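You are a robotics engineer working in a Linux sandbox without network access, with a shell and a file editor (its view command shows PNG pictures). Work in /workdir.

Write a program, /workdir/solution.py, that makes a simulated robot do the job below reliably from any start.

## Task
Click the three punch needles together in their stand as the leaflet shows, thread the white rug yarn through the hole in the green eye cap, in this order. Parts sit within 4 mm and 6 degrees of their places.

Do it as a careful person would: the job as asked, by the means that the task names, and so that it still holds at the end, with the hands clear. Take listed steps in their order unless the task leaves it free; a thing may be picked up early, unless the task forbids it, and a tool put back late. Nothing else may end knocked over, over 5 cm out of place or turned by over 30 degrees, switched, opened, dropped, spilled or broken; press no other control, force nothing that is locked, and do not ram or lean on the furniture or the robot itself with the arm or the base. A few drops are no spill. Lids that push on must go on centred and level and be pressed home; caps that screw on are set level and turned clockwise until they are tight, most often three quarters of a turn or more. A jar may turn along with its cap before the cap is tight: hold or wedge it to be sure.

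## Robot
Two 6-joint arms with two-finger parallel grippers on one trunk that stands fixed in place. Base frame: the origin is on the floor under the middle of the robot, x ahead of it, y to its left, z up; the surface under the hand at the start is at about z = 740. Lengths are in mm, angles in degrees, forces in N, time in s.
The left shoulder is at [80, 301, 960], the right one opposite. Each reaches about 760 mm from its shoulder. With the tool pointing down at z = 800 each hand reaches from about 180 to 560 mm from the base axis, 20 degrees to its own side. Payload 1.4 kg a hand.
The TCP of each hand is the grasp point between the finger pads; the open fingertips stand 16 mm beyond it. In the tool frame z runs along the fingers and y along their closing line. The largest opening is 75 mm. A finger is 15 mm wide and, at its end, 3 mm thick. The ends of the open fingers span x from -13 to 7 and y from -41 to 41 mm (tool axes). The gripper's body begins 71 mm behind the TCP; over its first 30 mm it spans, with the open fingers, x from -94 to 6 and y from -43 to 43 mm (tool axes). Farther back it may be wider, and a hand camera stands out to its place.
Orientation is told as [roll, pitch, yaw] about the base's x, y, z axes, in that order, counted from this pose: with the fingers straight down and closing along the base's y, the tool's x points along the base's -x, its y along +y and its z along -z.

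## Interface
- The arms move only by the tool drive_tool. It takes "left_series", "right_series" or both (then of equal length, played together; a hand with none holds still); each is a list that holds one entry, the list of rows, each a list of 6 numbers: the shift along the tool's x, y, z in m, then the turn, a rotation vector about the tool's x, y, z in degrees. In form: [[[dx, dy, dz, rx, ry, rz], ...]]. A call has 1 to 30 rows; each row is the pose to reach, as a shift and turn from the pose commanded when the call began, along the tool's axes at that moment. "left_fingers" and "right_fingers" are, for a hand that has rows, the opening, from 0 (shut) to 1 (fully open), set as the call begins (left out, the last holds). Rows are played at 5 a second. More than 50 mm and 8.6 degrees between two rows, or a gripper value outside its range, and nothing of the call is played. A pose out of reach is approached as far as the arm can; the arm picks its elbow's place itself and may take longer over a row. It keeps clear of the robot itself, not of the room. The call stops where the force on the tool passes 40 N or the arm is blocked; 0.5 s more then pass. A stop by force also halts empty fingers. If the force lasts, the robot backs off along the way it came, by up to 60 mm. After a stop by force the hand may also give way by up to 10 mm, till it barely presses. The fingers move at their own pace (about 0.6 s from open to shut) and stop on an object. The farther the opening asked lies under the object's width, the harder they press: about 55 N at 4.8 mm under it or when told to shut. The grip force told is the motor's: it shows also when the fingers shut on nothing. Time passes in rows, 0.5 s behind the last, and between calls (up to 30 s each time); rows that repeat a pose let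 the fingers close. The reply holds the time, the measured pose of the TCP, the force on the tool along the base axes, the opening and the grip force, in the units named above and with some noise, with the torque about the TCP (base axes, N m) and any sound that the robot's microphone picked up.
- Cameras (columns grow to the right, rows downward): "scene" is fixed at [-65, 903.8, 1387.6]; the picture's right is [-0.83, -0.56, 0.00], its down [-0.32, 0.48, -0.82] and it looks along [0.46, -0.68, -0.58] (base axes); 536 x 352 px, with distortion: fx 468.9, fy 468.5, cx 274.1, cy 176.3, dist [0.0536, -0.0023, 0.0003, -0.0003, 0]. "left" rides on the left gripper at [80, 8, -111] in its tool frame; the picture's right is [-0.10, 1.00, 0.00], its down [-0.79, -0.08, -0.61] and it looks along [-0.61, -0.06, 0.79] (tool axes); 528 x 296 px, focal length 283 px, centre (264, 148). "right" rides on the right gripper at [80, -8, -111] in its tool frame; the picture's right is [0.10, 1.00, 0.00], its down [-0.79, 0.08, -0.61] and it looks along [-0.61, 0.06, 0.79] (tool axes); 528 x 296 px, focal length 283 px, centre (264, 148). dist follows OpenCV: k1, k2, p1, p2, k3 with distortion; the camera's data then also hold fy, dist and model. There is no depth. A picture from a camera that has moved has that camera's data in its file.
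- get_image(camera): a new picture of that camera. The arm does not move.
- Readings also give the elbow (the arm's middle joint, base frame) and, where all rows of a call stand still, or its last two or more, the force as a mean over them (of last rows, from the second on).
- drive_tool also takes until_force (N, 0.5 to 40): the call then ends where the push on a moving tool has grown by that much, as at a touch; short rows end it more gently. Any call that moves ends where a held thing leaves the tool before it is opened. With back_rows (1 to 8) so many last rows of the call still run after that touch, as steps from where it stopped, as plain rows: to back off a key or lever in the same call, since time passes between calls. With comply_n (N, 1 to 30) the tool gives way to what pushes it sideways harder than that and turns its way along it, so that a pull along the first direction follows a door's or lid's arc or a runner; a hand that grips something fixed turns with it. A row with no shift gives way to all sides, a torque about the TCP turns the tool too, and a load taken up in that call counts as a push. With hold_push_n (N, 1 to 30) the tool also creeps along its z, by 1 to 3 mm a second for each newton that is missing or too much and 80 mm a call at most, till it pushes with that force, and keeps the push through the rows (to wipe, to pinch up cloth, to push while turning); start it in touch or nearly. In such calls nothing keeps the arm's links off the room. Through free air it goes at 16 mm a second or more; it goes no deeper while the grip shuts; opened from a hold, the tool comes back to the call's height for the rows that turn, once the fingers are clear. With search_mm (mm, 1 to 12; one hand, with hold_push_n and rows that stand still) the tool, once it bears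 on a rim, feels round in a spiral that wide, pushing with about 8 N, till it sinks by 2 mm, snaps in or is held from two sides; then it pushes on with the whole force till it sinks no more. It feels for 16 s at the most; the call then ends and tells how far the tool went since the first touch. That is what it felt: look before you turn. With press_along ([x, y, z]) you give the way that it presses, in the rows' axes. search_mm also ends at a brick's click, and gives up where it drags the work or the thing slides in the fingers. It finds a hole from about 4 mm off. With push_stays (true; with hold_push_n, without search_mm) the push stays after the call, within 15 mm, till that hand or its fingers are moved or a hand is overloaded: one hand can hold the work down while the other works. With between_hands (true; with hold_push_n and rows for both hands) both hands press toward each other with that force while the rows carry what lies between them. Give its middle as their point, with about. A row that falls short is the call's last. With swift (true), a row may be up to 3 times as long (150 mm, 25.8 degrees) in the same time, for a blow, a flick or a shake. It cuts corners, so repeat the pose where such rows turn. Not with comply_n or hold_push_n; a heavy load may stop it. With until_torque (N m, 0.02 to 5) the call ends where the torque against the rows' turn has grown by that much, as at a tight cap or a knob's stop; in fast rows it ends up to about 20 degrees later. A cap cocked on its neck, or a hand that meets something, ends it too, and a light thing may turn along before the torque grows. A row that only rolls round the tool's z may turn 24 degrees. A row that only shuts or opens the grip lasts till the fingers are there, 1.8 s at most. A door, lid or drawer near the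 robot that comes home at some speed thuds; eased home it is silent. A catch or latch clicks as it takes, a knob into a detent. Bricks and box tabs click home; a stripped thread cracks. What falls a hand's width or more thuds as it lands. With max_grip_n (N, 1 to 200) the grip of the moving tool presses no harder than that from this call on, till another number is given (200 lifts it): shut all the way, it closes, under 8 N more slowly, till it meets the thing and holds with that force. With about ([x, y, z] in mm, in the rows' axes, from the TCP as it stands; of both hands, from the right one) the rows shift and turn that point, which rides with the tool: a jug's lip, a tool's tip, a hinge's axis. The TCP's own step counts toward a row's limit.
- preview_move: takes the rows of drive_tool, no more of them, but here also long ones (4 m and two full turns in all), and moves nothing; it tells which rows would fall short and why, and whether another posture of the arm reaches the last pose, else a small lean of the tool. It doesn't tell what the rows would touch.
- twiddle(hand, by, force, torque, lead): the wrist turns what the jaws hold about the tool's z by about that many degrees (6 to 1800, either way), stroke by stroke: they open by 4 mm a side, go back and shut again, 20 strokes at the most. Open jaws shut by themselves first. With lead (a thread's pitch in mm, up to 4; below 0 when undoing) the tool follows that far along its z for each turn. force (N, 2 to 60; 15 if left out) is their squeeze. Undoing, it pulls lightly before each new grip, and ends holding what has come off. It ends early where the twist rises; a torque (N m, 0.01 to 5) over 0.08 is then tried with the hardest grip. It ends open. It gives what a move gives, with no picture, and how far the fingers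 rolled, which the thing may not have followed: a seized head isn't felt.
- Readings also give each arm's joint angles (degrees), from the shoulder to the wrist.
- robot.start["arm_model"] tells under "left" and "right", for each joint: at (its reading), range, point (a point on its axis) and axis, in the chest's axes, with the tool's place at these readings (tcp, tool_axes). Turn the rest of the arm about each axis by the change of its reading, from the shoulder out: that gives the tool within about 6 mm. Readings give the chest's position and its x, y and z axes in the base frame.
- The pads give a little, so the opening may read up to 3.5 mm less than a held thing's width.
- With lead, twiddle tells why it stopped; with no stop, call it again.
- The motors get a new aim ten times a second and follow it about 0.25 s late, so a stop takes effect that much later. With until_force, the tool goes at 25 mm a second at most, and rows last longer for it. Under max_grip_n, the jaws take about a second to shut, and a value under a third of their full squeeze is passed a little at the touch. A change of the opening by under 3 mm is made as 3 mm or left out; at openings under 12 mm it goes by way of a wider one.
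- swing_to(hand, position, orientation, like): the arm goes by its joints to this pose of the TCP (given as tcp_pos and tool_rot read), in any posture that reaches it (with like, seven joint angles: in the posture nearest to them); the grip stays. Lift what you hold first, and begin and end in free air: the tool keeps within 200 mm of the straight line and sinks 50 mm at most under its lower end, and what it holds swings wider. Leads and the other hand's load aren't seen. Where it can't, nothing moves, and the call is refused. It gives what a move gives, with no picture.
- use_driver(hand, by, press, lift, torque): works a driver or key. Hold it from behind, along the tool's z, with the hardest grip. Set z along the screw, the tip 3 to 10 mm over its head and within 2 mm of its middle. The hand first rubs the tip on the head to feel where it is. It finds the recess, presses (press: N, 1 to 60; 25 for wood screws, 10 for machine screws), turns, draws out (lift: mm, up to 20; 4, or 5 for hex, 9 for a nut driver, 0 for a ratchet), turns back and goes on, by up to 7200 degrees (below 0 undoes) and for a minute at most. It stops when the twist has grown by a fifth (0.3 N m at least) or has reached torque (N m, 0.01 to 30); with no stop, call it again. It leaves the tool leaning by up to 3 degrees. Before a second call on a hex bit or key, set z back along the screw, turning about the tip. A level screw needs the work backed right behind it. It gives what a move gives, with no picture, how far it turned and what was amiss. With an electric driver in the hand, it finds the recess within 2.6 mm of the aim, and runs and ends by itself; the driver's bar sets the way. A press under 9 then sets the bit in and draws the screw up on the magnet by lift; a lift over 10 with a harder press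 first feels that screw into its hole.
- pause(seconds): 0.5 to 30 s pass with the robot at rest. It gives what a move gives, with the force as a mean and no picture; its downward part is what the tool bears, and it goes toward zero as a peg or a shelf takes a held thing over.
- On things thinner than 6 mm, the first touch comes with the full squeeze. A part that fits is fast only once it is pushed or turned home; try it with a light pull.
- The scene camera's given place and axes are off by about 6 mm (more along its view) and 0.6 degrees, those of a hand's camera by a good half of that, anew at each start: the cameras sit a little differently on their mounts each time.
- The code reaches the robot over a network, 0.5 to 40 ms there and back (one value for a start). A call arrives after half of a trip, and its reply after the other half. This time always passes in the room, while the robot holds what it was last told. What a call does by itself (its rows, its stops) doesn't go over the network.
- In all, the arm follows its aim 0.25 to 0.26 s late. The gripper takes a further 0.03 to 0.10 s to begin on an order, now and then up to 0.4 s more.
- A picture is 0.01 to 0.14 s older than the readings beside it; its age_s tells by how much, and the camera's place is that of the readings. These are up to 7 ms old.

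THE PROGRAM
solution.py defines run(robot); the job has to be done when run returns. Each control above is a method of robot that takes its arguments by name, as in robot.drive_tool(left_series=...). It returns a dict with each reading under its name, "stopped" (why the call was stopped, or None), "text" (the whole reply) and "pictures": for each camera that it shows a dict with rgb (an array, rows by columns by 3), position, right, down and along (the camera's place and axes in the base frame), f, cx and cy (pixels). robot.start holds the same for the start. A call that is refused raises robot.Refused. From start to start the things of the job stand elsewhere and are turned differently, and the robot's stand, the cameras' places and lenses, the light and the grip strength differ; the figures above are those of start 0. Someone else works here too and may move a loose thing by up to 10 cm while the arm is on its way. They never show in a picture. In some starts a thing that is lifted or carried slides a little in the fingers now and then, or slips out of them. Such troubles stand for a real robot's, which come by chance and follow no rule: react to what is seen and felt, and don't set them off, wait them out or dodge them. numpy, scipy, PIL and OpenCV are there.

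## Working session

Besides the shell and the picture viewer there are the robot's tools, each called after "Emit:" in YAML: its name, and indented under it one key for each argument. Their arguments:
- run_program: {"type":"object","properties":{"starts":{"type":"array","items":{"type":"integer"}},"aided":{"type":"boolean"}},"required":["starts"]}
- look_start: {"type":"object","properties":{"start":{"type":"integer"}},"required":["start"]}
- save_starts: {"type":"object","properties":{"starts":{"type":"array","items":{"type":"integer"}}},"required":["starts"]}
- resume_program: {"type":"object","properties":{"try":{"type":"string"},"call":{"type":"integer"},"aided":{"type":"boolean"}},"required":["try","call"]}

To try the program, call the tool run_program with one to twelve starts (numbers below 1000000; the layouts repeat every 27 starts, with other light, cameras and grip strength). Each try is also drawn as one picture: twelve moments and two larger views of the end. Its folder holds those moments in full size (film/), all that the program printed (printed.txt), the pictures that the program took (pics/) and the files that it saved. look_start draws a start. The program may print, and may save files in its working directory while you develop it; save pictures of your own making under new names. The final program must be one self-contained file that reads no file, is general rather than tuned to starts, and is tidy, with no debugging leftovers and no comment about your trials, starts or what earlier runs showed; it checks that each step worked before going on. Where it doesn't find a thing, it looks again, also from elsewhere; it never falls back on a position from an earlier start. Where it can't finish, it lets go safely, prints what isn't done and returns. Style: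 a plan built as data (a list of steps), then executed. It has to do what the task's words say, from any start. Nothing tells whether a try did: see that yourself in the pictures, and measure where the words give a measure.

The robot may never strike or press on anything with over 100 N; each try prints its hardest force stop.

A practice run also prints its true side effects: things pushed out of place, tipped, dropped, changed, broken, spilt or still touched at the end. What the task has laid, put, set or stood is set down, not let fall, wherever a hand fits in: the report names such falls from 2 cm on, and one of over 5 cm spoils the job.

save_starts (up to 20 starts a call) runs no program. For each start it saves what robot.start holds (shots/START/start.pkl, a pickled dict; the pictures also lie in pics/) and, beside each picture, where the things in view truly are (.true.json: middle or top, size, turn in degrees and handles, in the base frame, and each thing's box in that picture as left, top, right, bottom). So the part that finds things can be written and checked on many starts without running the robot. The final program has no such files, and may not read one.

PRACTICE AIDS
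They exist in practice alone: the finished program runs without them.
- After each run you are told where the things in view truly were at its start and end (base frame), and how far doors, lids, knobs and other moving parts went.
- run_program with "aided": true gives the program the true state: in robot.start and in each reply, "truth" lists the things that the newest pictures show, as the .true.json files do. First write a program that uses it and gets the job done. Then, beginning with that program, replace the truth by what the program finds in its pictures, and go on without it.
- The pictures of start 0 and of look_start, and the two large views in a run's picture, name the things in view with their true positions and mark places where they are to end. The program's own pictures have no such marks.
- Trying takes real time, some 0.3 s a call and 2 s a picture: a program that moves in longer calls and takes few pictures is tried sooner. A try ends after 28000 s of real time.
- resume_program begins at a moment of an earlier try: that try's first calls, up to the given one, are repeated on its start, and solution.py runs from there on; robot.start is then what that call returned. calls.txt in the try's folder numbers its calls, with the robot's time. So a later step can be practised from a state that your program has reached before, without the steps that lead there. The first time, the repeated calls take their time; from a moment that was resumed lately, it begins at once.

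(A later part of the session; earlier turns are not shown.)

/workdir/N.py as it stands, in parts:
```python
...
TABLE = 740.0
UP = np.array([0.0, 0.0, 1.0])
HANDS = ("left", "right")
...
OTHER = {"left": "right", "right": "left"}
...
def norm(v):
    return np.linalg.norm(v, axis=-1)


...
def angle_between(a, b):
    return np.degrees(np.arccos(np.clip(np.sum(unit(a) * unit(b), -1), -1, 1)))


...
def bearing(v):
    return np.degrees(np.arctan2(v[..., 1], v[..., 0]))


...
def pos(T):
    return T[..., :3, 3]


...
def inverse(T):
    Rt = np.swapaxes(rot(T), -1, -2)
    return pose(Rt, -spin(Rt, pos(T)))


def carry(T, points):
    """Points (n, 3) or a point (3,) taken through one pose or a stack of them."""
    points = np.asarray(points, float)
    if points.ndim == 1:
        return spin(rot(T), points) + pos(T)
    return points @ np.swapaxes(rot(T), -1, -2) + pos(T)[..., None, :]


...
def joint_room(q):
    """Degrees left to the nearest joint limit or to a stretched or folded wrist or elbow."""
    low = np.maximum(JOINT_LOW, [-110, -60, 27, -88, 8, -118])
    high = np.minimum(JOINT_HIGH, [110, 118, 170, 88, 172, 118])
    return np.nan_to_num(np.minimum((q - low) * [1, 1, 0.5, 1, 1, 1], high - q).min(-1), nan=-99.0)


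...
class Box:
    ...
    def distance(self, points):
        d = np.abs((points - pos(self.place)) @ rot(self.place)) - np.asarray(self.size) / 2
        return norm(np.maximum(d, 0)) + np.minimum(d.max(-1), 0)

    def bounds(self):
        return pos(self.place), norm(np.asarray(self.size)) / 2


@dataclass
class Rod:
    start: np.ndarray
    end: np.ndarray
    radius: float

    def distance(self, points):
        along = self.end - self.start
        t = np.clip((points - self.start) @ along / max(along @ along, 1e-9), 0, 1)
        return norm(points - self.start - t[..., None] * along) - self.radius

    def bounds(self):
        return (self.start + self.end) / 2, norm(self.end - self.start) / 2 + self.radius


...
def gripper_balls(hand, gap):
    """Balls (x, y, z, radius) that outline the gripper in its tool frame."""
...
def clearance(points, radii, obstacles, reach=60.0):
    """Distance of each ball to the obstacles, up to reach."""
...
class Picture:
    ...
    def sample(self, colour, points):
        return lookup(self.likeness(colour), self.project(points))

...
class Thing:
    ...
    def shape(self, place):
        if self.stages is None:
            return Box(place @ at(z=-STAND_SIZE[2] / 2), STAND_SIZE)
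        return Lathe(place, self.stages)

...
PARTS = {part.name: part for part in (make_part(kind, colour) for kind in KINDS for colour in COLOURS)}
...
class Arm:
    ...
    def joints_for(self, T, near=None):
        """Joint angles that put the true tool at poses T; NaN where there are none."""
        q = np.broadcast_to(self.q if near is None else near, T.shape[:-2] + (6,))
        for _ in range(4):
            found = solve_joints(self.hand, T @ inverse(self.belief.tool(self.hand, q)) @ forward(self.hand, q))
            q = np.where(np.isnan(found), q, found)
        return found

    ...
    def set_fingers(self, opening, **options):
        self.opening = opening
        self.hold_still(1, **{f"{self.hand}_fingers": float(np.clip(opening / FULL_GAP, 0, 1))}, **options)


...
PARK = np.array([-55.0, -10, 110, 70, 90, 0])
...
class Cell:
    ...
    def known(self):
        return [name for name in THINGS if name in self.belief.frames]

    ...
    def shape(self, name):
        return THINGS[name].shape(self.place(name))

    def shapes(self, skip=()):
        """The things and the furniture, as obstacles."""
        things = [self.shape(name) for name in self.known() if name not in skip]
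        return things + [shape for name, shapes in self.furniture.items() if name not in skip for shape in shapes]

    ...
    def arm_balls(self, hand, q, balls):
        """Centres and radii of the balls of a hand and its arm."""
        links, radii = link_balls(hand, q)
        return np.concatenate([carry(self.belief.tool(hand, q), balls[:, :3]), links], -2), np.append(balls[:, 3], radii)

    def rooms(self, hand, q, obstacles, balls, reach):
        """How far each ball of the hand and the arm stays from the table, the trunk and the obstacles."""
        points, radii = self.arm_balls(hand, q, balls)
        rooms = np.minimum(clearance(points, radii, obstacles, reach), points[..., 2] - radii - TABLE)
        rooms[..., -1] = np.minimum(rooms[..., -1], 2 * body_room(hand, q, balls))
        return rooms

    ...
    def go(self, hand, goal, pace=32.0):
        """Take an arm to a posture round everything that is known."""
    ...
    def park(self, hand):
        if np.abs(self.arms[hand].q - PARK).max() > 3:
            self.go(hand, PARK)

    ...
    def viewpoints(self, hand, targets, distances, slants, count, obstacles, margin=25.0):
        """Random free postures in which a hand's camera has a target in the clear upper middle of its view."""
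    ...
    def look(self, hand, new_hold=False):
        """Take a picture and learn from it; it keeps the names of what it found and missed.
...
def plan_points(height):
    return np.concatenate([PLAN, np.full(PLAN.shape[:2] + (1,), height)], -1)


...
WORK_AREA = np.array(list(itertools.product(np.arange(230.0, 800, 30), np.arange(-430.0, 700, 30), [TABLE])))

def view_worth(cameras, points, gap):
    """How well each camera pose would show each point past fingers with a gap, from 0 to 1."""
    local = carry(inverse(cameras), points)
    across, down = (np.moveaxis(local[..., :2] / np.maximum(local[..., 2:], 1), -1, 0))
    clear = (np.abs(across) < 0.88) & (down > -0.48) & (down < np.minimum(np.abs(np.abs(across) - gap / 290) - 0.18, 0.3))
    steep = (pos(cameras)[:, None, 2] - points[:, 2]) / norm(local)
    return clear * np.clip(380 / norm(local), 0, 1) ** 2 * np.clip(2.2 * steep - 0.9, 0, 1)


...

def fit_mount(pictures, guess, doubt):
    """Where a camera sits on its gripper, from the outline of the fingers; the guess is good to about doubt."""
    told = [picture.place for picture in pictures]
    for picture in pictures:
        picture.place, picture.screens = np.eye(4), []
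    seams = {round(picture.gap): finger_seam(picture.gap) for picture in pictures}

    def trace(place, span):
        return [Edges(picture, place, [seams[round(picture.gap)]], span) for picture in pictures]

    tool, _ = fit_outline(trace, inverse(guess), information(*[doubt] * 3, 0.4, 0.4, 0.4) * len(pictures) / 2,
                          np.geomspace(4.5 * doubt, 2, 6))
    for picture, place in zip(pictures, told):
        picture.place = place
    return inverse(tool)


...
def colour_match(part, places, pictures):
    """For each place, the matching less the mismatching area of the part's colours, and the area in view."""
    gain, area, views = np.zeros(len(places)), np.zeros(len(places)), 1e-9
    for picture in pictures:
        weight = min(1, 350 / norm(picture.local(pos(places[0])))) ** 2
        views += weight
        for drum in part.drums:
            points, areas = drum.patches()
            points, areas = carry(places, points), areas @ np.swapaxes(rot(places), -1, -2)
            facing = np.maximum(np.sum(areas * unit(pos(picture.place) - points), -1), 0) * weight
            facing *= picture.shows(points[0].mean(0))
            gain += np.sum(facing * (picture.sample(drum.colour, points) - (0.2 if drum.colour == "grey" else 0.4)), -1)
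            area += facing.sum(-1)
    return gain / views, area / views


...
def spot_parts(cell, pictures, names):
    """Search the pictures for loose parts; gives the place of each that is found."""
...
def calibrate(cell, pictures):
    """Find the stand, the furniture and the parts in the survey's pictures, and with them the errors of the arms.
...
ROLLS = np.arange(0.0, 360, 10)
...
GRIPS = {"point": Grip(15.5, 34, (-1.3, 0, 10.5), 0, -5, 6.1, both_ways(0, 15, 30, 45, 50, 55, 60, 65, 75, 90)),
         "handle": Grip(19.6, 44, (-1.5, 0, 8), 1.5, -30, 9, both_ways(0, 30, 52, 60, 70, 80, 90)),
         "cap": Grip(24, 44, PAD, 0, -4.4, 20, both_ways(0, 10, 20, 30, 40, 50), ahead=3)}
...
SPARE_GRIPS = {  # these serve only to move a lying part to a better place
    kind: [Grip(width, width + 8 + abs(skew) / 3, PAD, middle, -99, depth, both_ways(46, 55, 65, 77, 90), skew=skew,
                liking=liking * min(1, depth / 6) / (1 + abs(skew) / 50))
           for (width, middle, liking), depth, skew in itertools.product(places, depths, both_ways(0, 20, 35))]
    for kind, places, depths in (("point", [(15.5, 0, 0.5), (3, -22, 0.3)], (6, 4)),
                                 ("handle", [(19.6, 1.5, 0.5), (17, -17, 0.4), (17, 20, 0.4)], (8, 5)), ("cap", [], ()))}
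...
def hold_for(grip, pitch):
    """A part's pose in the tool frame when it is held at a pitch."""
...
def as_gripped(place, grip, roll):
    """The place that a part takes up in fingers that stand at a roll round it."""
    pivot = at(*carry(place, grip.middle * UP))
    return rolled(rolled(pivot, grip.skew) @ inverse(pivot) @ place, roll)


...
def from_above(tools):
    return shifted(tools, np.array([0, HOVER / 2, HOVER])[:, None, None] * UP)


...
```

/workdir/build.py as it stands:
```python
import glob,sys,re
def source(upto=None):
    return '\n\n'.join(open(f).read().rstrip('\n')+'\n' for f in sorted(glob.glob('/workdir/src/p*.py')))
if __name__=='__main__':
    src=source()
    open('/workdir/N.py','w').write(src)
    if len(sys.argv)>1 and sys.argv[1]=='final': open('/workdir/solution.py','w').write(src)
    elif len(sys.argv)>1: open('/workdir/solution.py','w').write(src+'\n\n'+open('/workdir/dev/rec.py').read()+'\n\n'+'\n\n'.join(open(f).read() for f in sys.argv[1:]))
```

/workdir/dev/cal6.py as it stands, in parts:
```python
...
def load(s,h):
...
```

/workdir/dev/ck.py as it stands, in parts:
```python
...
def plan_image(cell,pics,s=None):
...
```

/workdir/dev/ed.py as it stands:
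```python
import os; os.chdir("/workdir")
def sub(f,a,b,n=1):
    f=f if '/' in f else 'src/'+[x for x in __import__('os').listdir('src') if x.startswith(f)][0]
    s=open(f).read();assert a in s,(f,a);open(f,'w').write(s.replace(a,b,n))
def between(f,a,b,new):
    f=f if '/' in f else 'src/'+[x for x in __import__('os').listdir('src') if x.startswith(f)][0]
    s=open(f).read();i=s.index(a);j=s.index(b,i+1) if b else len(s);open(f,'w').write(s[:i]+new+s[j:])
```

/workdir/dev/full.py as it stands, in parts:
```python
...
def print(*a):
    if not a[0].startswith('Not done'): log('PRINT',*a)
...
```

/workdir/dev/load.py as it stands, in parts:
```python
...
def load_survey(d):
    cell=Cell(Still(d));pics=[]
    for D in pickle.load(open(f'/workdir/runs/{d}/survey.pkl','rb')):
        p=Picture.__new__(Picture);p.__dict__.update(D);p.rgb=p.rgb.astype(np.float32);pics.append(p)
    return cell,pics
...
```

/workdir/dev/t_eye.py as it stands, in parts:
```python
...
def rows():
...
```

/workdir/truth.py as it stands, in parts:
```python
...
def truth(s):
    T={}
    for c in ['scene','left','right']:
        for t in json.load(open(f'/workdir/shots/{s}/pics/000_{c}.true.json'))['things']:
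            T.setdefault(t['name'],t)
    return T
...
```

View /workdir/v/m.png

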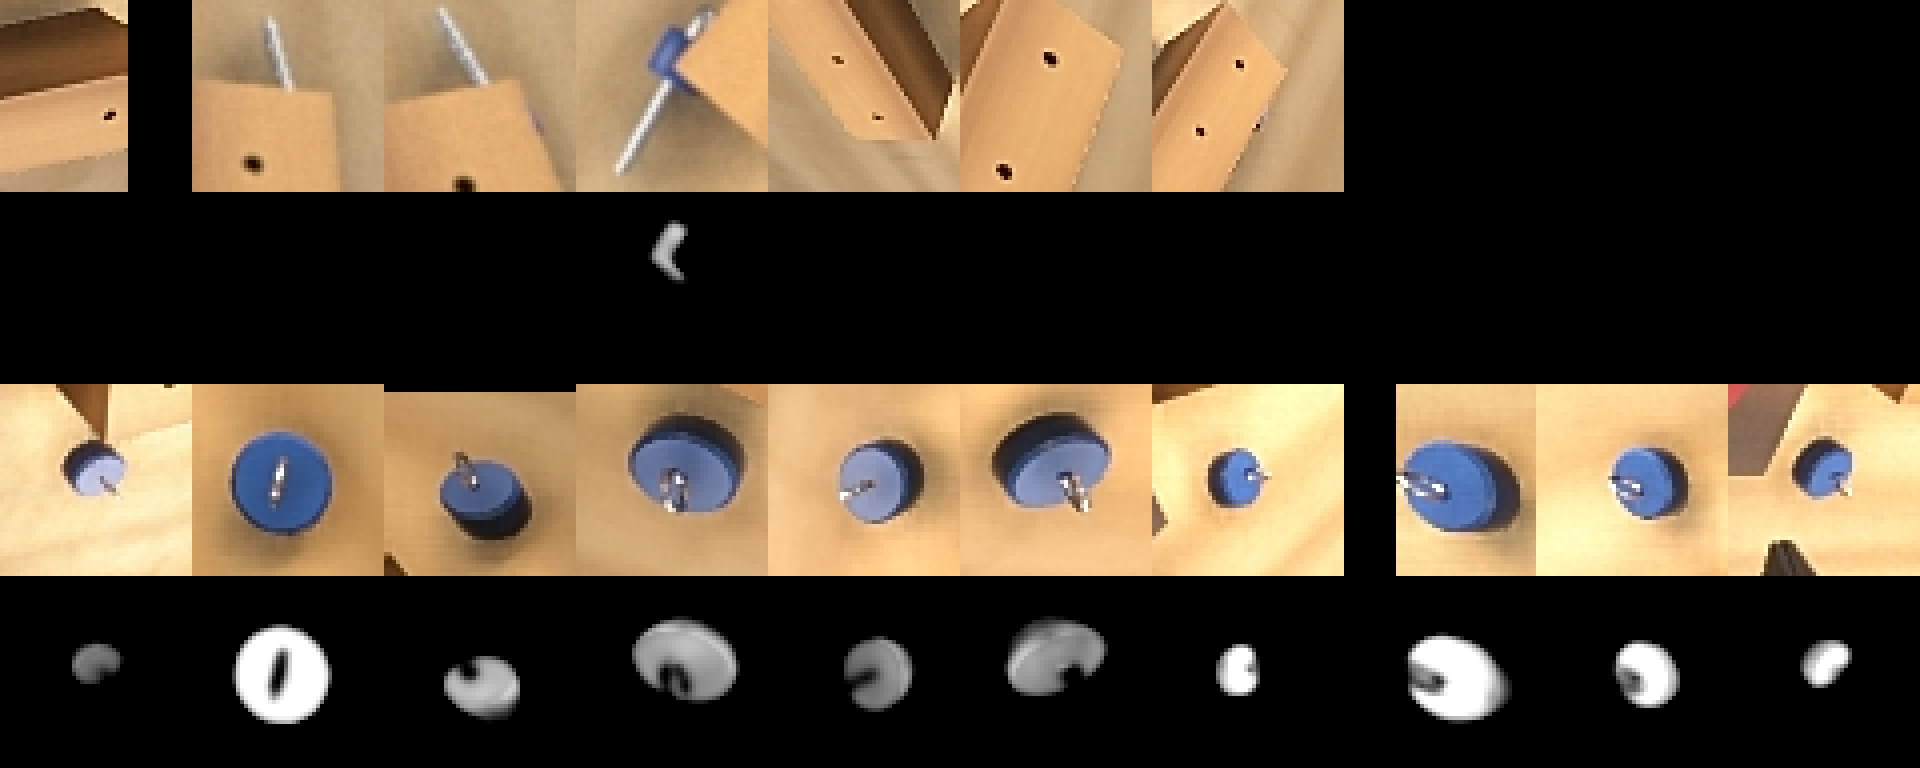

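```bash
cd /workdir/dev; export OMP_NUM_THREADS=1 OPENBLAS_NUM_THREADS=1; sed -n 215,319p ../src/p3_sight.py; cat > t_miss2.py <<'E'
from load import *
import N
d=sys.argv[1];n=sys.argv[2]
s=int(d.split('start')[1])%27;cell,pics=load_survey(d);views=calibrate(cell,pics);T=TR.truth(s)
bp,rp=N.best_pose,N.refine_part
def best_pose(part,*a):
    r=bp(part,*a);print(part.name,'gain %.0f area %.0f'%r[:2],pos(r[2]).round(),round(angle_between(r[2][:3,2],UP)));return r
def refine_part(part,*a):
    r=rp(part,*a);print('   refine',part.name,'share %.2f'%r[1],pos(r[0]).round(),round(angle_between(r[0][:3,2],UP)));return r
N.best_pose,N.refine_part=best_pose,refine_part
print(list(spot_parts(cell,pics,[n])))
E
python3 t_miss2.py 033_start7 "blue cap"
```

```text
def steepest_fall(profiles, steps, span):
    """Where each profile falls most steeply, to a fraction of a pixel, and by how much."""
    smooth = ndimage.gaussian_filter1d(profiles, 1.2, axis=1, mode="nearest")
    fall = -np.gradient(smooth, axis=1)
    score = np.where(np.abs(steps) <= span, fall * (1 - 0.3 * (steps / span) ** 2), -1e9)
    peak = score.argmax(1)
    rows = np.arange(len(peak))[:, None]
    near = np.clip(peak[:, None] + np.arange(-4, 5), 0, len(steps) - 1)
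    weight = np.maximum(fall[rows, near] - 0.35 * fall[rows, peak[:, None]], 0) + 1e-9
    where = np.sum(weight * steps[near], 1) / weight.sum(1)
    return where, smooth[rows[:, 0], near[:, 0]] - smooth[rows[:, 0], near[:, -1]]


class Edges:
    """Where one picture shows the outline of a thing, looked for within span pixels of a guessed place."""

    def __init__(self, picture, place, pieces, span, shapes=()):
        self.picture = picture
        outlines = [piece.outline(carry(inverse(place), pos(picture.place))) for piece in pieces]
        points, tangents, inside = (np.vstack(part) for part in zip(*outlines))
        owner = np.repeat(np.arange(len(pieces)), [len(outline[0]) for outline in outlines])
        beside = carry(place, points + 1.2 * unit(points - inside))
        seen = picture.shows(carry(place, points), 3) & picture.shows(beside, 1)
        seen[seen] = ~hidden_by(shapes, pos(picture.place), carry(place, points[seen]))
        points, tangents, inside, owner = points[seen], tangents[seen], inside[seen], owner[seen]
        uv = picture.project(carry(place, points))
        normals = unit(picture.project(carry(place, points + 0.1 * tangents)) - uv)[:, ::-1] * [1, -1]
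        normals *= np.sign(np.sum(normals * (uv - picture.project(carry(place, inside))), -1))[:, None]
        steps = np.arange(-span - 3, span + 3.01, 0.5)
        where, good = np.zeros(len(uv)), np.zeros(len(uv), bool)
        for k in np.unique(owner):
            own, colour = owner == k, pieces[k].colour
            rgb = lookup(picture.rgb, uv[own, None] + steps[:, None] * normals[own, None])
            where[own], drop = steepest_fall(tint(rgb, colour), steps, span)
            within = uv[own, None] + (where[own, None, None] - [[0.7], [2]]) * normals[own, None]
            good[own] = ((drop > 4 + 0.07 * lookup(picture.rgb, within[:, 1]).max(-1))
                         & (lookup(picture.likeness(colour), within).max(-1) > 0.25))
        self.looked = len(points)
        self.plain = int(np.sum(good | np.array([piece.colour in COLOURS for piece in pieces])[owner]))
        self.points, self.normals, self.owner = points[good], normals[good], np.eye(len(pieces))[owner[good]]
        self.offsets = (np.sum(uv * normals, -1) + where)[good]

    def misses(self, place):
        return np.sum(self.picture.project(carry(place, self.points)) * self.normals, -1) - self.offsets

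    def hits(self, place):
        return int(np.sum(np.abs(self.misses(place)) < 1.1))

    def equations(self, place, scale):
        """Information and pull on a nudge of the thing; errors common to its edges are allowed for."""
        relative = inverse(self.picture.place) @ place
        X, miss = carry(relative, self.points), self.misses(place)
        slope = self.normals * self.picture.f / X[:, 2:]
        slope = np.column_stack([slope, -np.sum(slope * X[:, :2], -1) / X[:, 2]]) @ rot(relative)
        J = np.hstack([slope, np.radians(np.cross(self.points, slope)),
                       EDGE_SHIFT * self.normals, EDGE_SWELL * self.owner])
        weight = 1 / (1 + (miss / scale) ** 2) ** 2 / EDGE_NOISE**2
        H, g = J.T @ (J * weight[:, None]), -J.T @ (weight * miss)
        gain = H[:6, 6:] @ np.linalg.inv(H[6:, 6:] + np.eye(len(g) - 6))
        return H[:6, :6] - gain @ H[6:, :6], g[:6] - gain @ g[6:]


def rough_fit(picture, place, drums, reach):
    """A place shifted across the view, by so many pixels at most, to where its drums best cover their colours."""
    shifts = np.array(list(itertools.product(np.linspace(-reach, reach, 1 + 2 * int(reach / 1.5)), repeat=2)))
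    fit = -norm(shifts) / 50
    for drum in drums:
        points, _, inside = (carry(place, part) for part in drum.outline(carry(inverse(place), pos(picture.place))))
        seen = picture.shows(points)
        if drum.colour in COLOURS and seen.any():
            uv = picture.project(points[seen])
            out = 1.5 * unit(uv - picture.project(inside[seen]))
            fit += np.subtract(*(lookup(picture.likeness(drum.colour), uv + step + shifts[:, None]) for step in (-out, out))).sum(1)
    return shifted(place, rot(picture.place)[:, :2] @ (shifts[fit.argmax()] / picture.f) * picture.local(pos(place))[2])


def information(*spreads):
    return np.diag(1 / np.square(np.array(spreads, float)))


def fit_outline(trace, guess, prior, spans):
    """Refine a place; trace(place, span) gives a list of Edges and prior is the information on the guess."""
    place, traced = guess, []
    for span in spans:
        traced = trace(place, span)
        for scale in (span, max(span / 2, 1.2), max(span / 3, 1.2)):
            H, g = (sum(part) for part in zip(*(edges.equations(place, scale) for edges in traced)))
            place = place @ nudge(np.linalg.solve(H + prior, g - prior @ offset_of(guess, place)))
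    return place, traced


class Sighting:
    """A thing's pose in a camera's frame as one picture tells it."""

    def __init__(self, edges, place):
        H, g = edges.equations(place, 1.2)
        values, vectors = np.linalg.eigh(H)
        values = np.sqrt(np.maximum(values, 1e-7))
        self.root, self.aim = (vectors * values).T, vectors.T @ g / values
        self.relative = inverse(edges.picture.place) @ place
        self.hits, self.looked = edges.hits(place), edges.plain

    def residuals(self, relative):
blue point gain 59 area 360 [554. 279. 750.] 106
blue handle gain 4 area 357 [554. 280. 753.] 93
blue cap gain 57 area 513 [555. 280. 746.] 0
[]
```

```bash
cd /workdir/dev; export OMP_NUM_THREADS=1 OPENBLAS_NUM_THREADS=1; python3 - <<'E'
from ed import *
sub('p8_s','''            gain += np.sum(facing * (picture.sample(drum.colour, points) - (0.2 if drum.colour == "grey" else 0.4)), -1)
''','''            match = picture.sample(drum.colour, points) - (0.2 if drum.colour == "grey" else 0.4)
            gain += np.sum(facing * np.maximum(match, picture.sample("black", points) - 1.05), -1)
''')
sub('p2','''    def bounds(self):
        return pos(self.place), norm(np.asarray(self.size)) / 2
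''','''    def bounds(self):
        return pos(self.place), norm(np.asarray(self.size)) / 2

    def hides(self, eyes, points):
        """Whether it stands between each of some eyes and each of some points."""
        eyes, points = carry(inverse(self.place), eyes)[:, None], carry(inverse(self.place), points)
        near, far = ((side * self.size - eyes) / (points - eyes + 1e-9) for side in (-0.5, 0.5))
        return np.minimum(near, far).max(-1) < np.minimum(np.maximum(near, far).min(-1), 1)
''')
between('p8_s','def view_worth','def fit_mount','''def view_worth(cameras, points, gap, boxes):
    """How well each camera pose would show each point past some boxes and fingers with a gap, from 0 to 1."""
    local = carry(inverse(cameras), points)
    across, down = (np.moveaxis(local[..., :2] / np.maximum(local[..., 2:], 1), -1, 0))
    clear = (np.abs(across) < 0.88) & (down > -0.48) & (down < np.minimum(np.abs(np.abs(across) - gap / 290) - 0.18, 0.3))
    for box in boxes:
        clear &= ~box.hides(pos(cameras), points)
    steep = (pos(cameras)[:, None, 2] - points[:, 2]) / norm(local)
    return clear * np.clip(380 / norm(local), 0, 1) ** 2 * np.clip(2.2 * steep - 0.9, 0, 1)


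def sweep(cell, points, wants, count, distances=(280, 400), hands=HANDS, together=False, boxes=()):
    """Take pictures from the postures that best show the wanted points, bit by bit or all together."""
    options = [cell.viewpoints(hand, points, distances, (0, 45), 8000, cell.shapes()) for hand in hands]
    owner = np.repeat(hands, [len(q) for q, _ in options])
    q, cameras = (np.concatenate(part) for part in zip(*options))
    gap, chosen = max(cell.arms[hand].gap for hand in hands), []
    worth = np.vstack([view_worth(some, points, gap, boxes) for some in np.array_split(cameras, 20)], dtype=np.float32)
    if together:
        worth *= np.mean(worth > 0, 1, keepdims=True) ** 6
    for _ in range(min(count, len(q))):
        apart = [np.minimum(1, 0.3 + norm(q[:, 3:] - q[k, 3:]) / 90) * (norm(pos(cameras) - pos(cameras[k])) > 60)
                 for k in chosen]
        chosen.append(np.argmax(worth @ wants * np.min(apart + [np.ones(len(q))], 0)))
        wants *= 1 - 0.6 * worth[chosen[-1]]
    pictures = []
    for hand in sorted(set(owner[chosen]), key=lambda hand: -norm(cell.arms[hand].q - PARK)):
        cell.park(OTHER[hand])
        own = [k for k in chosen if owner[k] == hand]
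        while own:
            own.sort(key=lambda k: -norm(q[k] - cell.arms[hand].q))
            cell.go(str(hand), q[own.pop()])
            pictures.append(cell.look(str(hand)))
    return pictures


def searches(cell, near):
    """Ever more pictures: round a place, if there is one, then behind what stands about, then of the whole table."""
    boxes = [cell.shape("stand"), *cell.furniture["point block"], *cell.furniture.get("skein", [])]
    spots = plan_points(TABLE + 4)[::6, ::6].reshape(-1, 3)
    gaps = np.min([box.distance(spots) for box in boxes], 0)
    nooks = spots[(gaps > 4) & (gaps < 34)]
    areas = [(nooks[nooks[:, 0] > np.median(nooks[:, 0])], 7), (WORK_AREA, 12), (nooks, 10), (WORK_AREA, 12)]
    if near is not None and (around := (norm((spots - near)[:, :2]) < 135) & (gaps > 4)).any():
        areas.insert(0, (spots[around], 5))
    pictures = []
    for points, count in areas:
        for arm in cell.arms.values():
            if arm.opening > 0:
                arm.set_fingers(0)
        pictures = pictures[-12:] + sweep(cell, points, np.ones(len(points)), count, (220, 380), boxes=boxes)
        yield pictures


''')
E
cd ..; python3 build.py; grep -n "searches(\|sweep(" src/*.py; cd dev; timeout 570 python3 t_find.py $(ls -d ../runs/033*/survey.pkl ../runs/031*/survey.pkl | cut -d/ -f3)
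```

```text
src/p8_survey.py:17:def sweep(cell, points, wants, count, distances=(280, 400), hands=HANDS, together=False, boxes=()):
src/p8_survey.py:42:def searches(cell, near):
src/p8_survey.py:56:        pictures = pictures[-12:] + sweep(cell, points, np.ones(len(points)), count, (220, 380), boxes=boxes)
src/p8_survey.py:265:    pictures = sweep(cell, WORK_AREA, np.where((x < 760) & (y > -350) & (y < 660), 1, 0.3), 14)
src/p8_survey.py:273:        pictures += sweep(cell, rings, np.ones(len(rings)), 2, (260, 450), (hand,), together=True)
src/p8_survey.py:289:        pictures = sweep(cell, points, np.ones(len(points)), 5, (300, 480))
src/p8_survey.py:340:    for pictures in searches(cell, cell.last_seen.get(name)):
src/pb_yarn.py:94:    guesses = (spot_yarn(pictures, [cell.shape("stand")]) for pictures in searches(cell, near))
031_start0 19s
031_start18 19s
033_start1 18s | blue point MISSING | blue handle[3.1, -0.9, 0.6] t-7 v6
033_start18 21s
033_start2 19s
033_start4 17s
033_start7 19s | green point[-0.2, 2.4, -0.2] t6 v8
033_start9 19s
```

```bash
cd /workdir; sed -n 118,211p src/p1_geom.py
```

```text
def nudge(v):
    """The pose of a six-vector: shift in mm, rotation vector in degrees."""
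    v = np.asarray(v, float)
    return pose(turn(v[..., 3:]), v[..., :3])


def offset_of(reference, T):
    """The six-vector that nudges reference into T."""
    D = inverse(reference) @ T
    return np.concatenate([pos(D), turn_of(rot(D))], -1)


def at(x=0.0, y=0.0, z=0.0):
    return pose(np.eye(3), [x, y, z])


def blend(A, B, fractions):
    """Poses on the straight way from A to B."""
    f = np.asarray(fractions, float)[:, None]
    return pose(rot(A) @ turn(f * turn_of(rot(A).T @ rot(B))), pos(A) + f * (pos(B) - pos(A)))


def told_rotation(roll_pitch_yaw):
    return Rotation.from_euler("xyz", roll_pitch_yaw, degrees=True).as_matrix() @ TOOL_DOWN


def arm_base(hand):
    return np.array([60.0, 300.0 * SIDE[hand], 960.0])


def arm_chain(hand, q):
    """Shoulder, elbow, wrist pitch joint, wrist centre, wrist frame and tool pose."""
    q, s = np.asarray(q, float), SIDE[hand]
    plane = about(2, -s * q[..., 0])
    shoulder = arm_base(hand) + spin(plane, [20.0, 0, 0])
    elbow = shoulder + spin(plane @ about(1, q[..., 1]), UPPER_ARM * UP)
    pitch = elbow + spin(plane @ about(1, q[..., 1] + q[..., 2] - 90), FOREARM)
    link = plane @ about(1, q[..., 1] + q[..., 2] + q[..., 3] - 180)
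    wrist = pitch - spin(link, WRIST_DROP * UP)
    R = link @ about(0, s * (q[..., 4] - 90)) @ about(2, s * q[..., 5]) @ TOOL_DOWN
    return shoulder, elbow, pitch, wrist, link, pose(R, wrist + spin(R, WRIST_TO_TCP))


def forward(hand, q):
    return arm_chain(hand, q)[-1]


def jacobian(hand, q):
    """Tool shift (m) and turn (rad) in base axes for each radian of each joint."""
    T, moved = forward(hand, q), forward(hand, q + 0.01 * np.eye(6))
    change = np.hstack([(pos(moved) - pos(T)) / 1000, np.radians(turn_of(rot(moved) @ rot(T).T))])
    return change.T / np.radians(0.01)


def weight_torques(hand, q):
    """The torque of the arm's own weight on each joint, N m."""
    shoulder, elbow, pitch, wrist, link, tool = arm_chain(hand, q)
    masses = [(1.47, (shoulder + elbow) / 2), (0.98, (elbow + pitch) / 2),
              (0.47, (pitch + wrist) / 2 + 20 * link[..., :, 0]), (0.4, wrist), (0.7, carry(tool, [-40, 0, -100]))]
    axes = [link[..., :, 1]] * 3 + [SIDE[hand] * link[..., :, 0], -SIDE[hand] * tool[..., :3, 2]]
    torques = [np.zeros(np.shape(q)[:-1])]
    for j, (axis, origin) in enumerate(zip(axes, (shoulder, elbow, pitch, wrist, wrist))):
        lever = sum(mass * (place - origin) for mass, place in masses[j:])
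        torques.append(9.81e-3 * (axis[..., 1] * lever[..., 0] - axis[..., 0] * lever[..., 1]))
    return np.stack(torques, -1)


def solve_joints(hand, T):
    """Joint angles for tool poses, elbow up; NaN where the pose is out of reach."""
    s = SIDE[hand]
    w = pos(T) - spin(rot(T), WRIST_TO_TCP) - arm_base(hand)
    azimuth = bearing(w)
    M = about(2, -azimuth) @ rot(T) @ TOOL_DOWN
    pitch = np.arctan2(M[..., 0, 2], M[..., 2, 2])
    pitch = np.where(pitch > 2.2, pitch - 2 * np.pi, pitch)
    side = np.degrees(-np.arcsin(np.clip(M[..., 1, 2], -1, 1)))
    roll = np.degrees(np.arctan2(M[..., 1, 0], M[..., 1, 1]))
    out = np.hypot(w[..., 0], w[..., 1]) - 20 + WRIST_DROP * np.sin(pitch)
    high = w[..., 2] + WRIST_DROP * np.cos(pitch)
    fore = norm(FOREARM)
    c = (out**2 + high**2 - UPPER_ARM**2 - fore**2) / (2 * UPPER_ARM * fore)
    bend = np.arccos(np.where(np.abs(c) <= 1, c, np.nan))
    q2 = np.degrees(np.arctan2(out, high) - np.arctan2(fore * np.sin(bend), UPPER_ARM + fore * np.cos(bend)))
    q3 = np.degrees(bend + math.atan2(FOREARM[2], FOREARM[0]))
    return np.stack([-s * azimuth, q2, q3, np.degrees(pitch) + 180 - q2 - q3, 90 + s * side, s * roll], -1)


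def joint_room(q):
    """Degrees left to the nearest joint limit or to a stretched or folded wrist or elbow."""
    low = np.maximum(JOINT_LOW, [-110, -60, 27, -88, 8, -118])
    high = np.minimum(JOINT_HIGH, [110, 118, 170, 88, 172, 118])
    return np.nan_to_num(np.minimum((q - low) * [1, 1, 0.5, 1, 1, 1], high - q).min(-1), nan=-99.0)
```

```bash
cd /workdir/dev; export OMP_NUM_THREADS=1 OPENBLAS_NUM_THREADS=1; cat > t_why.py <<'E'
from ck import *
def cell_of(d):
    c=pickle.load(open(f'/workdir/runs/{d}/cell.pkl','rb'))
    for a in c.arms.values(): a.motor=PARK.copy()
    return c
def why(c,n,top=4):
    kind,place=PARTS[n].kind,c.place(n);rows=[]
    print(n,pos(place).round(),'axis',round(bearing(place[:3,2])),round(angle_between(place[:3,2],UP)))
    obs={k:[c.shape(k)] for k in c.known() if k!=n}|c.furniture
    for hand,grip in itertools.product(HANDS,[GRIPS[kind]]+SPARE_GRIPS[kind]):
        for pitch in grip.pitches:
            tools=as_gripped(place,grip,ROLLS)@inverse(hold_for(grip,pitch));lev=np.clip(1-2*np.abs(tools[:,2,1]),0,1)
            q=c.arms[hand].joints_for(from_above(tools));jr=joint_room(q).min(0)
            balls=gripper_balls(hand,grip.opening);wanted=np.concatenate([np.clip(2.4-0.08*balls[:,2],1.2,10),np.full(12,20)])
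            for k in np.flatnonzero((lev>0)&(jr>-6)):
                P,R=c.arm_balls(hand,q[:,k],balls);worst=(9,'',0,0)
                for name,sh in obs.items():
                    cl=clearance(P,R,sh,40);s=cl/(wanted+5)+.1;j=np.unravel_index(s.argmin(),s.shape)
                    worst=min(worst,(s.min(),name,j[1]-len(balls),cl.min()))
                t=(1.4*c.rooms(hand,q[:,k],[],balls,21)/wanted-.4).min()
                rows.append((min(jr[k]/16-.1,worst[0],t,1)*lev[k],hand,grip.width,grip.depth,grip.skew,pitch,ROLLS[k],jr[k],q[0,k].round(),round(t,2),worst,grip.liking))
    for r in sorted(rows,key=lambda r:-r[0])[:top]: print('   %.2f %s w%s d%s k%s p%s r%.0f jr%.0f'%r[:8],r[8],'tab',r[9],'obs %.2f %s b%d %.0fmm'%r[10],'like %.2f'%r[11])
if __name__=='__main__':
    c=cell_of(sys.argv[1])
    for n in sys.argv[2:]: why(c,n)
E
python3 t_why.py 033_start2 "green point" "red point" "blue point"; python3 t_why.py 033_start7 "red handle"; python3 t_why.py 033_start18 "green handle" "red point"; python3 t_why.py 033_start1 "blue handle"; python3 - <<'E'
from t_why import *
ims=[]
for d in ('033_start2','033_start7','033_start1'):
    c=cell_of(d);_,pics=load_survey(d);ims.append(plan_image(c,pics,d))
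cv2.imwrite('/workdir/v/m.png',np.vstack([np.hstack(ims[:2]),np.hstack([ims[2],0*ims[2]])]))
E
```

```text
green point [685. 142. 748.] axis 15 90
   -0.00 left w3 d4 k35 p-90 r60 jr7 [  16.   66.   62.   28.   78. -111.] tab -3.61 obs 0.10 stand b-87 0mm like 0.12
   -0.00 left w3 d4 k35 p-77 r60 jr1 [  11.   72.   47.   44.   64. -117.] tab -3.62 obs 1.70 beyond b0 40mm like 0.12
   -0.00 left w3 d6 k35 p-90 r60 jr7 [  16.   66.   62.   28.   78. -111.] tab -4.62 obs 0.07 stand b-87 -0mm like 0.18
   -0.00 left w3 d6 k35 p-77 r60 jr1 [  12.   73.   46.   44.   64. -117.] tab -5.64 obs 1.70 beyond b0 40mm like 0.18
red point [592. 182. 748.] axis -59 90
   0.62 left w3 d4 k-35 p-90 r100 jr18 [ 6. 60. 66. 48. 90. 93.] tab 1.07 obs 0.95 blue point b-191 5mm like 0.12
   0.59 left w3 d4 k-35 p-77 r100 jr16 [ 11.  61.  63.  52. 104.  98.] tab 1.07 obs 1.05 blue point b-191 6mm like 0.12
   0.54 left w3 d4 k-35 p90 r280 jr15 [ 16.  63.  60.  51.  91. -78.] tab 1.07 obs 0.96 blue point b-197 5mm like 0.12
   0.44 left w3 d4 k-35 p-65 r100 jr12 [ 15.  65.  56.  59. 116. 103.] tab 1.07 obs 1.04 blue point b-179 6mm like 0.12
blue point [620. 222. 748.] axis 59 90
   0.34 left w3 d4 k0 p-90 r80 jr11 [  13.   65.   56.   53.   87. -107.] tab 1.07 obs 0.53 red point b-176 3mm like 0.20
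   0.33 left w3 d4 k35 p77 r260 jr13 [ 2. 66. 57. 50. 78. 96.] tab 1.07 obs 0.51 red point b-189 3mm like 0.12
   0.32 left w3 d4 k35 p90 r260 jr11 [  6.  67.  53.  55.  92. 100.] tab 1.03 obs 0.48 red point b-177 3mm like 0.12
   0.28 left w3 d6 k0 p-90 r80 jr11 [  13.   65.   56.   53.   87. -107.] tab 1.06 obs 0.43 red point b-176 2mm like 0.30
red handle [578. 131. 753.] axis -43 93
   0.11 left w17 d8 k-35 p-90 r90 jr3 [ 13.  69.  46.  64.  89. 115.] tab 1.07 obs 0.64 stand b-113 5mm like 0.24
   0.11 left w17 d5 k-35 p-90 r90 jr3 [ 13.  69.  46.  64.  89. 115.] tab 1.07 obs 0.64 stand b-113 5mm like 0.20
   0.01 left w17 d8 k-35 p-90 r100 jr3 [ 15.  57.  70.  43.  94. 115.] tab 1.07 obs 0.01 stand b-113 -1mm like 0.24
   0.01 left w17 d5 k-35 p-90 r100 jr3 [ 15.  57.  70.  43.  94. 115.] tab 1.07 obs 0.01 stand b-113 -1mm like 0.20
green handle [615. 128. 753.] axis 51 93
   0.26 left w17 d5 k35 p-46 r80 jr8 [  9.  72.  47.  49.  45. -81.] tab 1.07 obs 0.50 stand b-71 5mm like 0.20
   0.26 left w17 d8 k35 p-46 r80 jr8 [  9.  72.  47.  49.  45. -81.] tab 1.07 obs 0.47 stand b-43 5mm like 0.24
   0.24 left w17 d5 k20 p-65 r70 jr14 [ 14.  65.  58.  44.  61. -93.] tab 1.07 obs 0.85 stand b-119 7mm like 0.24
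   0.21 left w17 d5 k35 p-55 r80 jr7 [ 12.  71.  46.  51.  55. -79.] tab 1.07 obs 0.74 stand b-71 7mm like 0.20
red point [508. 512. 748.] axis -56 90
   0.80 left w3 d6 k0 p-90 r90 jr14 [-32.  63.  60.  62.  91.  92.] tab 1.07 obs 0.98 beyond b-39 12mm like 0.30
   0.79 left w3 d4 k0 p-90 r90 jr14 [-32.  63.  60.  62.  91.  92.] tab 1.07 obs 0.98 beyond b-39 13mm like 0.20
   0.67 left w3 d4 k-35 p-77 r90 jr15 [-28.  61.  62.  56. 103.  61.] tab 1.07 obs 0.67 point block b-107 5mm like 0.12
   0.65 left w3 d4 k-20 p90 r280 jr19 [-23.  52.  82.  41.  89. -99.] tab 1.07 obs 1.09 point block b-117 9mm like 0.14
blue handle [697. 160. 754.] axis -179 86
   0.45 left w17 d8 k20 p-46 r100 jr12 [ 15.  68.  55.  15. 107.  36.] tab 1.07 obs 1.26 stand b-1 17mm like 0.29
   0.44 left w17 d5 k20 p-46 r100 jr12 [ 15.  67.  55.  15. 107.  36.] tab 1.07 obs 1.28 stand b-1 18mm like 0.24
   0.30 left w17 d5 k35 p-46 r110 jr17 [ 15.  64.  63.   9. 111.  54.] tab 1.07 obs 1.70 beyond b0 40mm like 0.20
   0.29 left w17 d5 k20 p-46 r110 jr19 [ 13.  63.  67.   3. 100.  40.] tab 1.07 obs 0.91 stand b-1 12mm like 0.24
```

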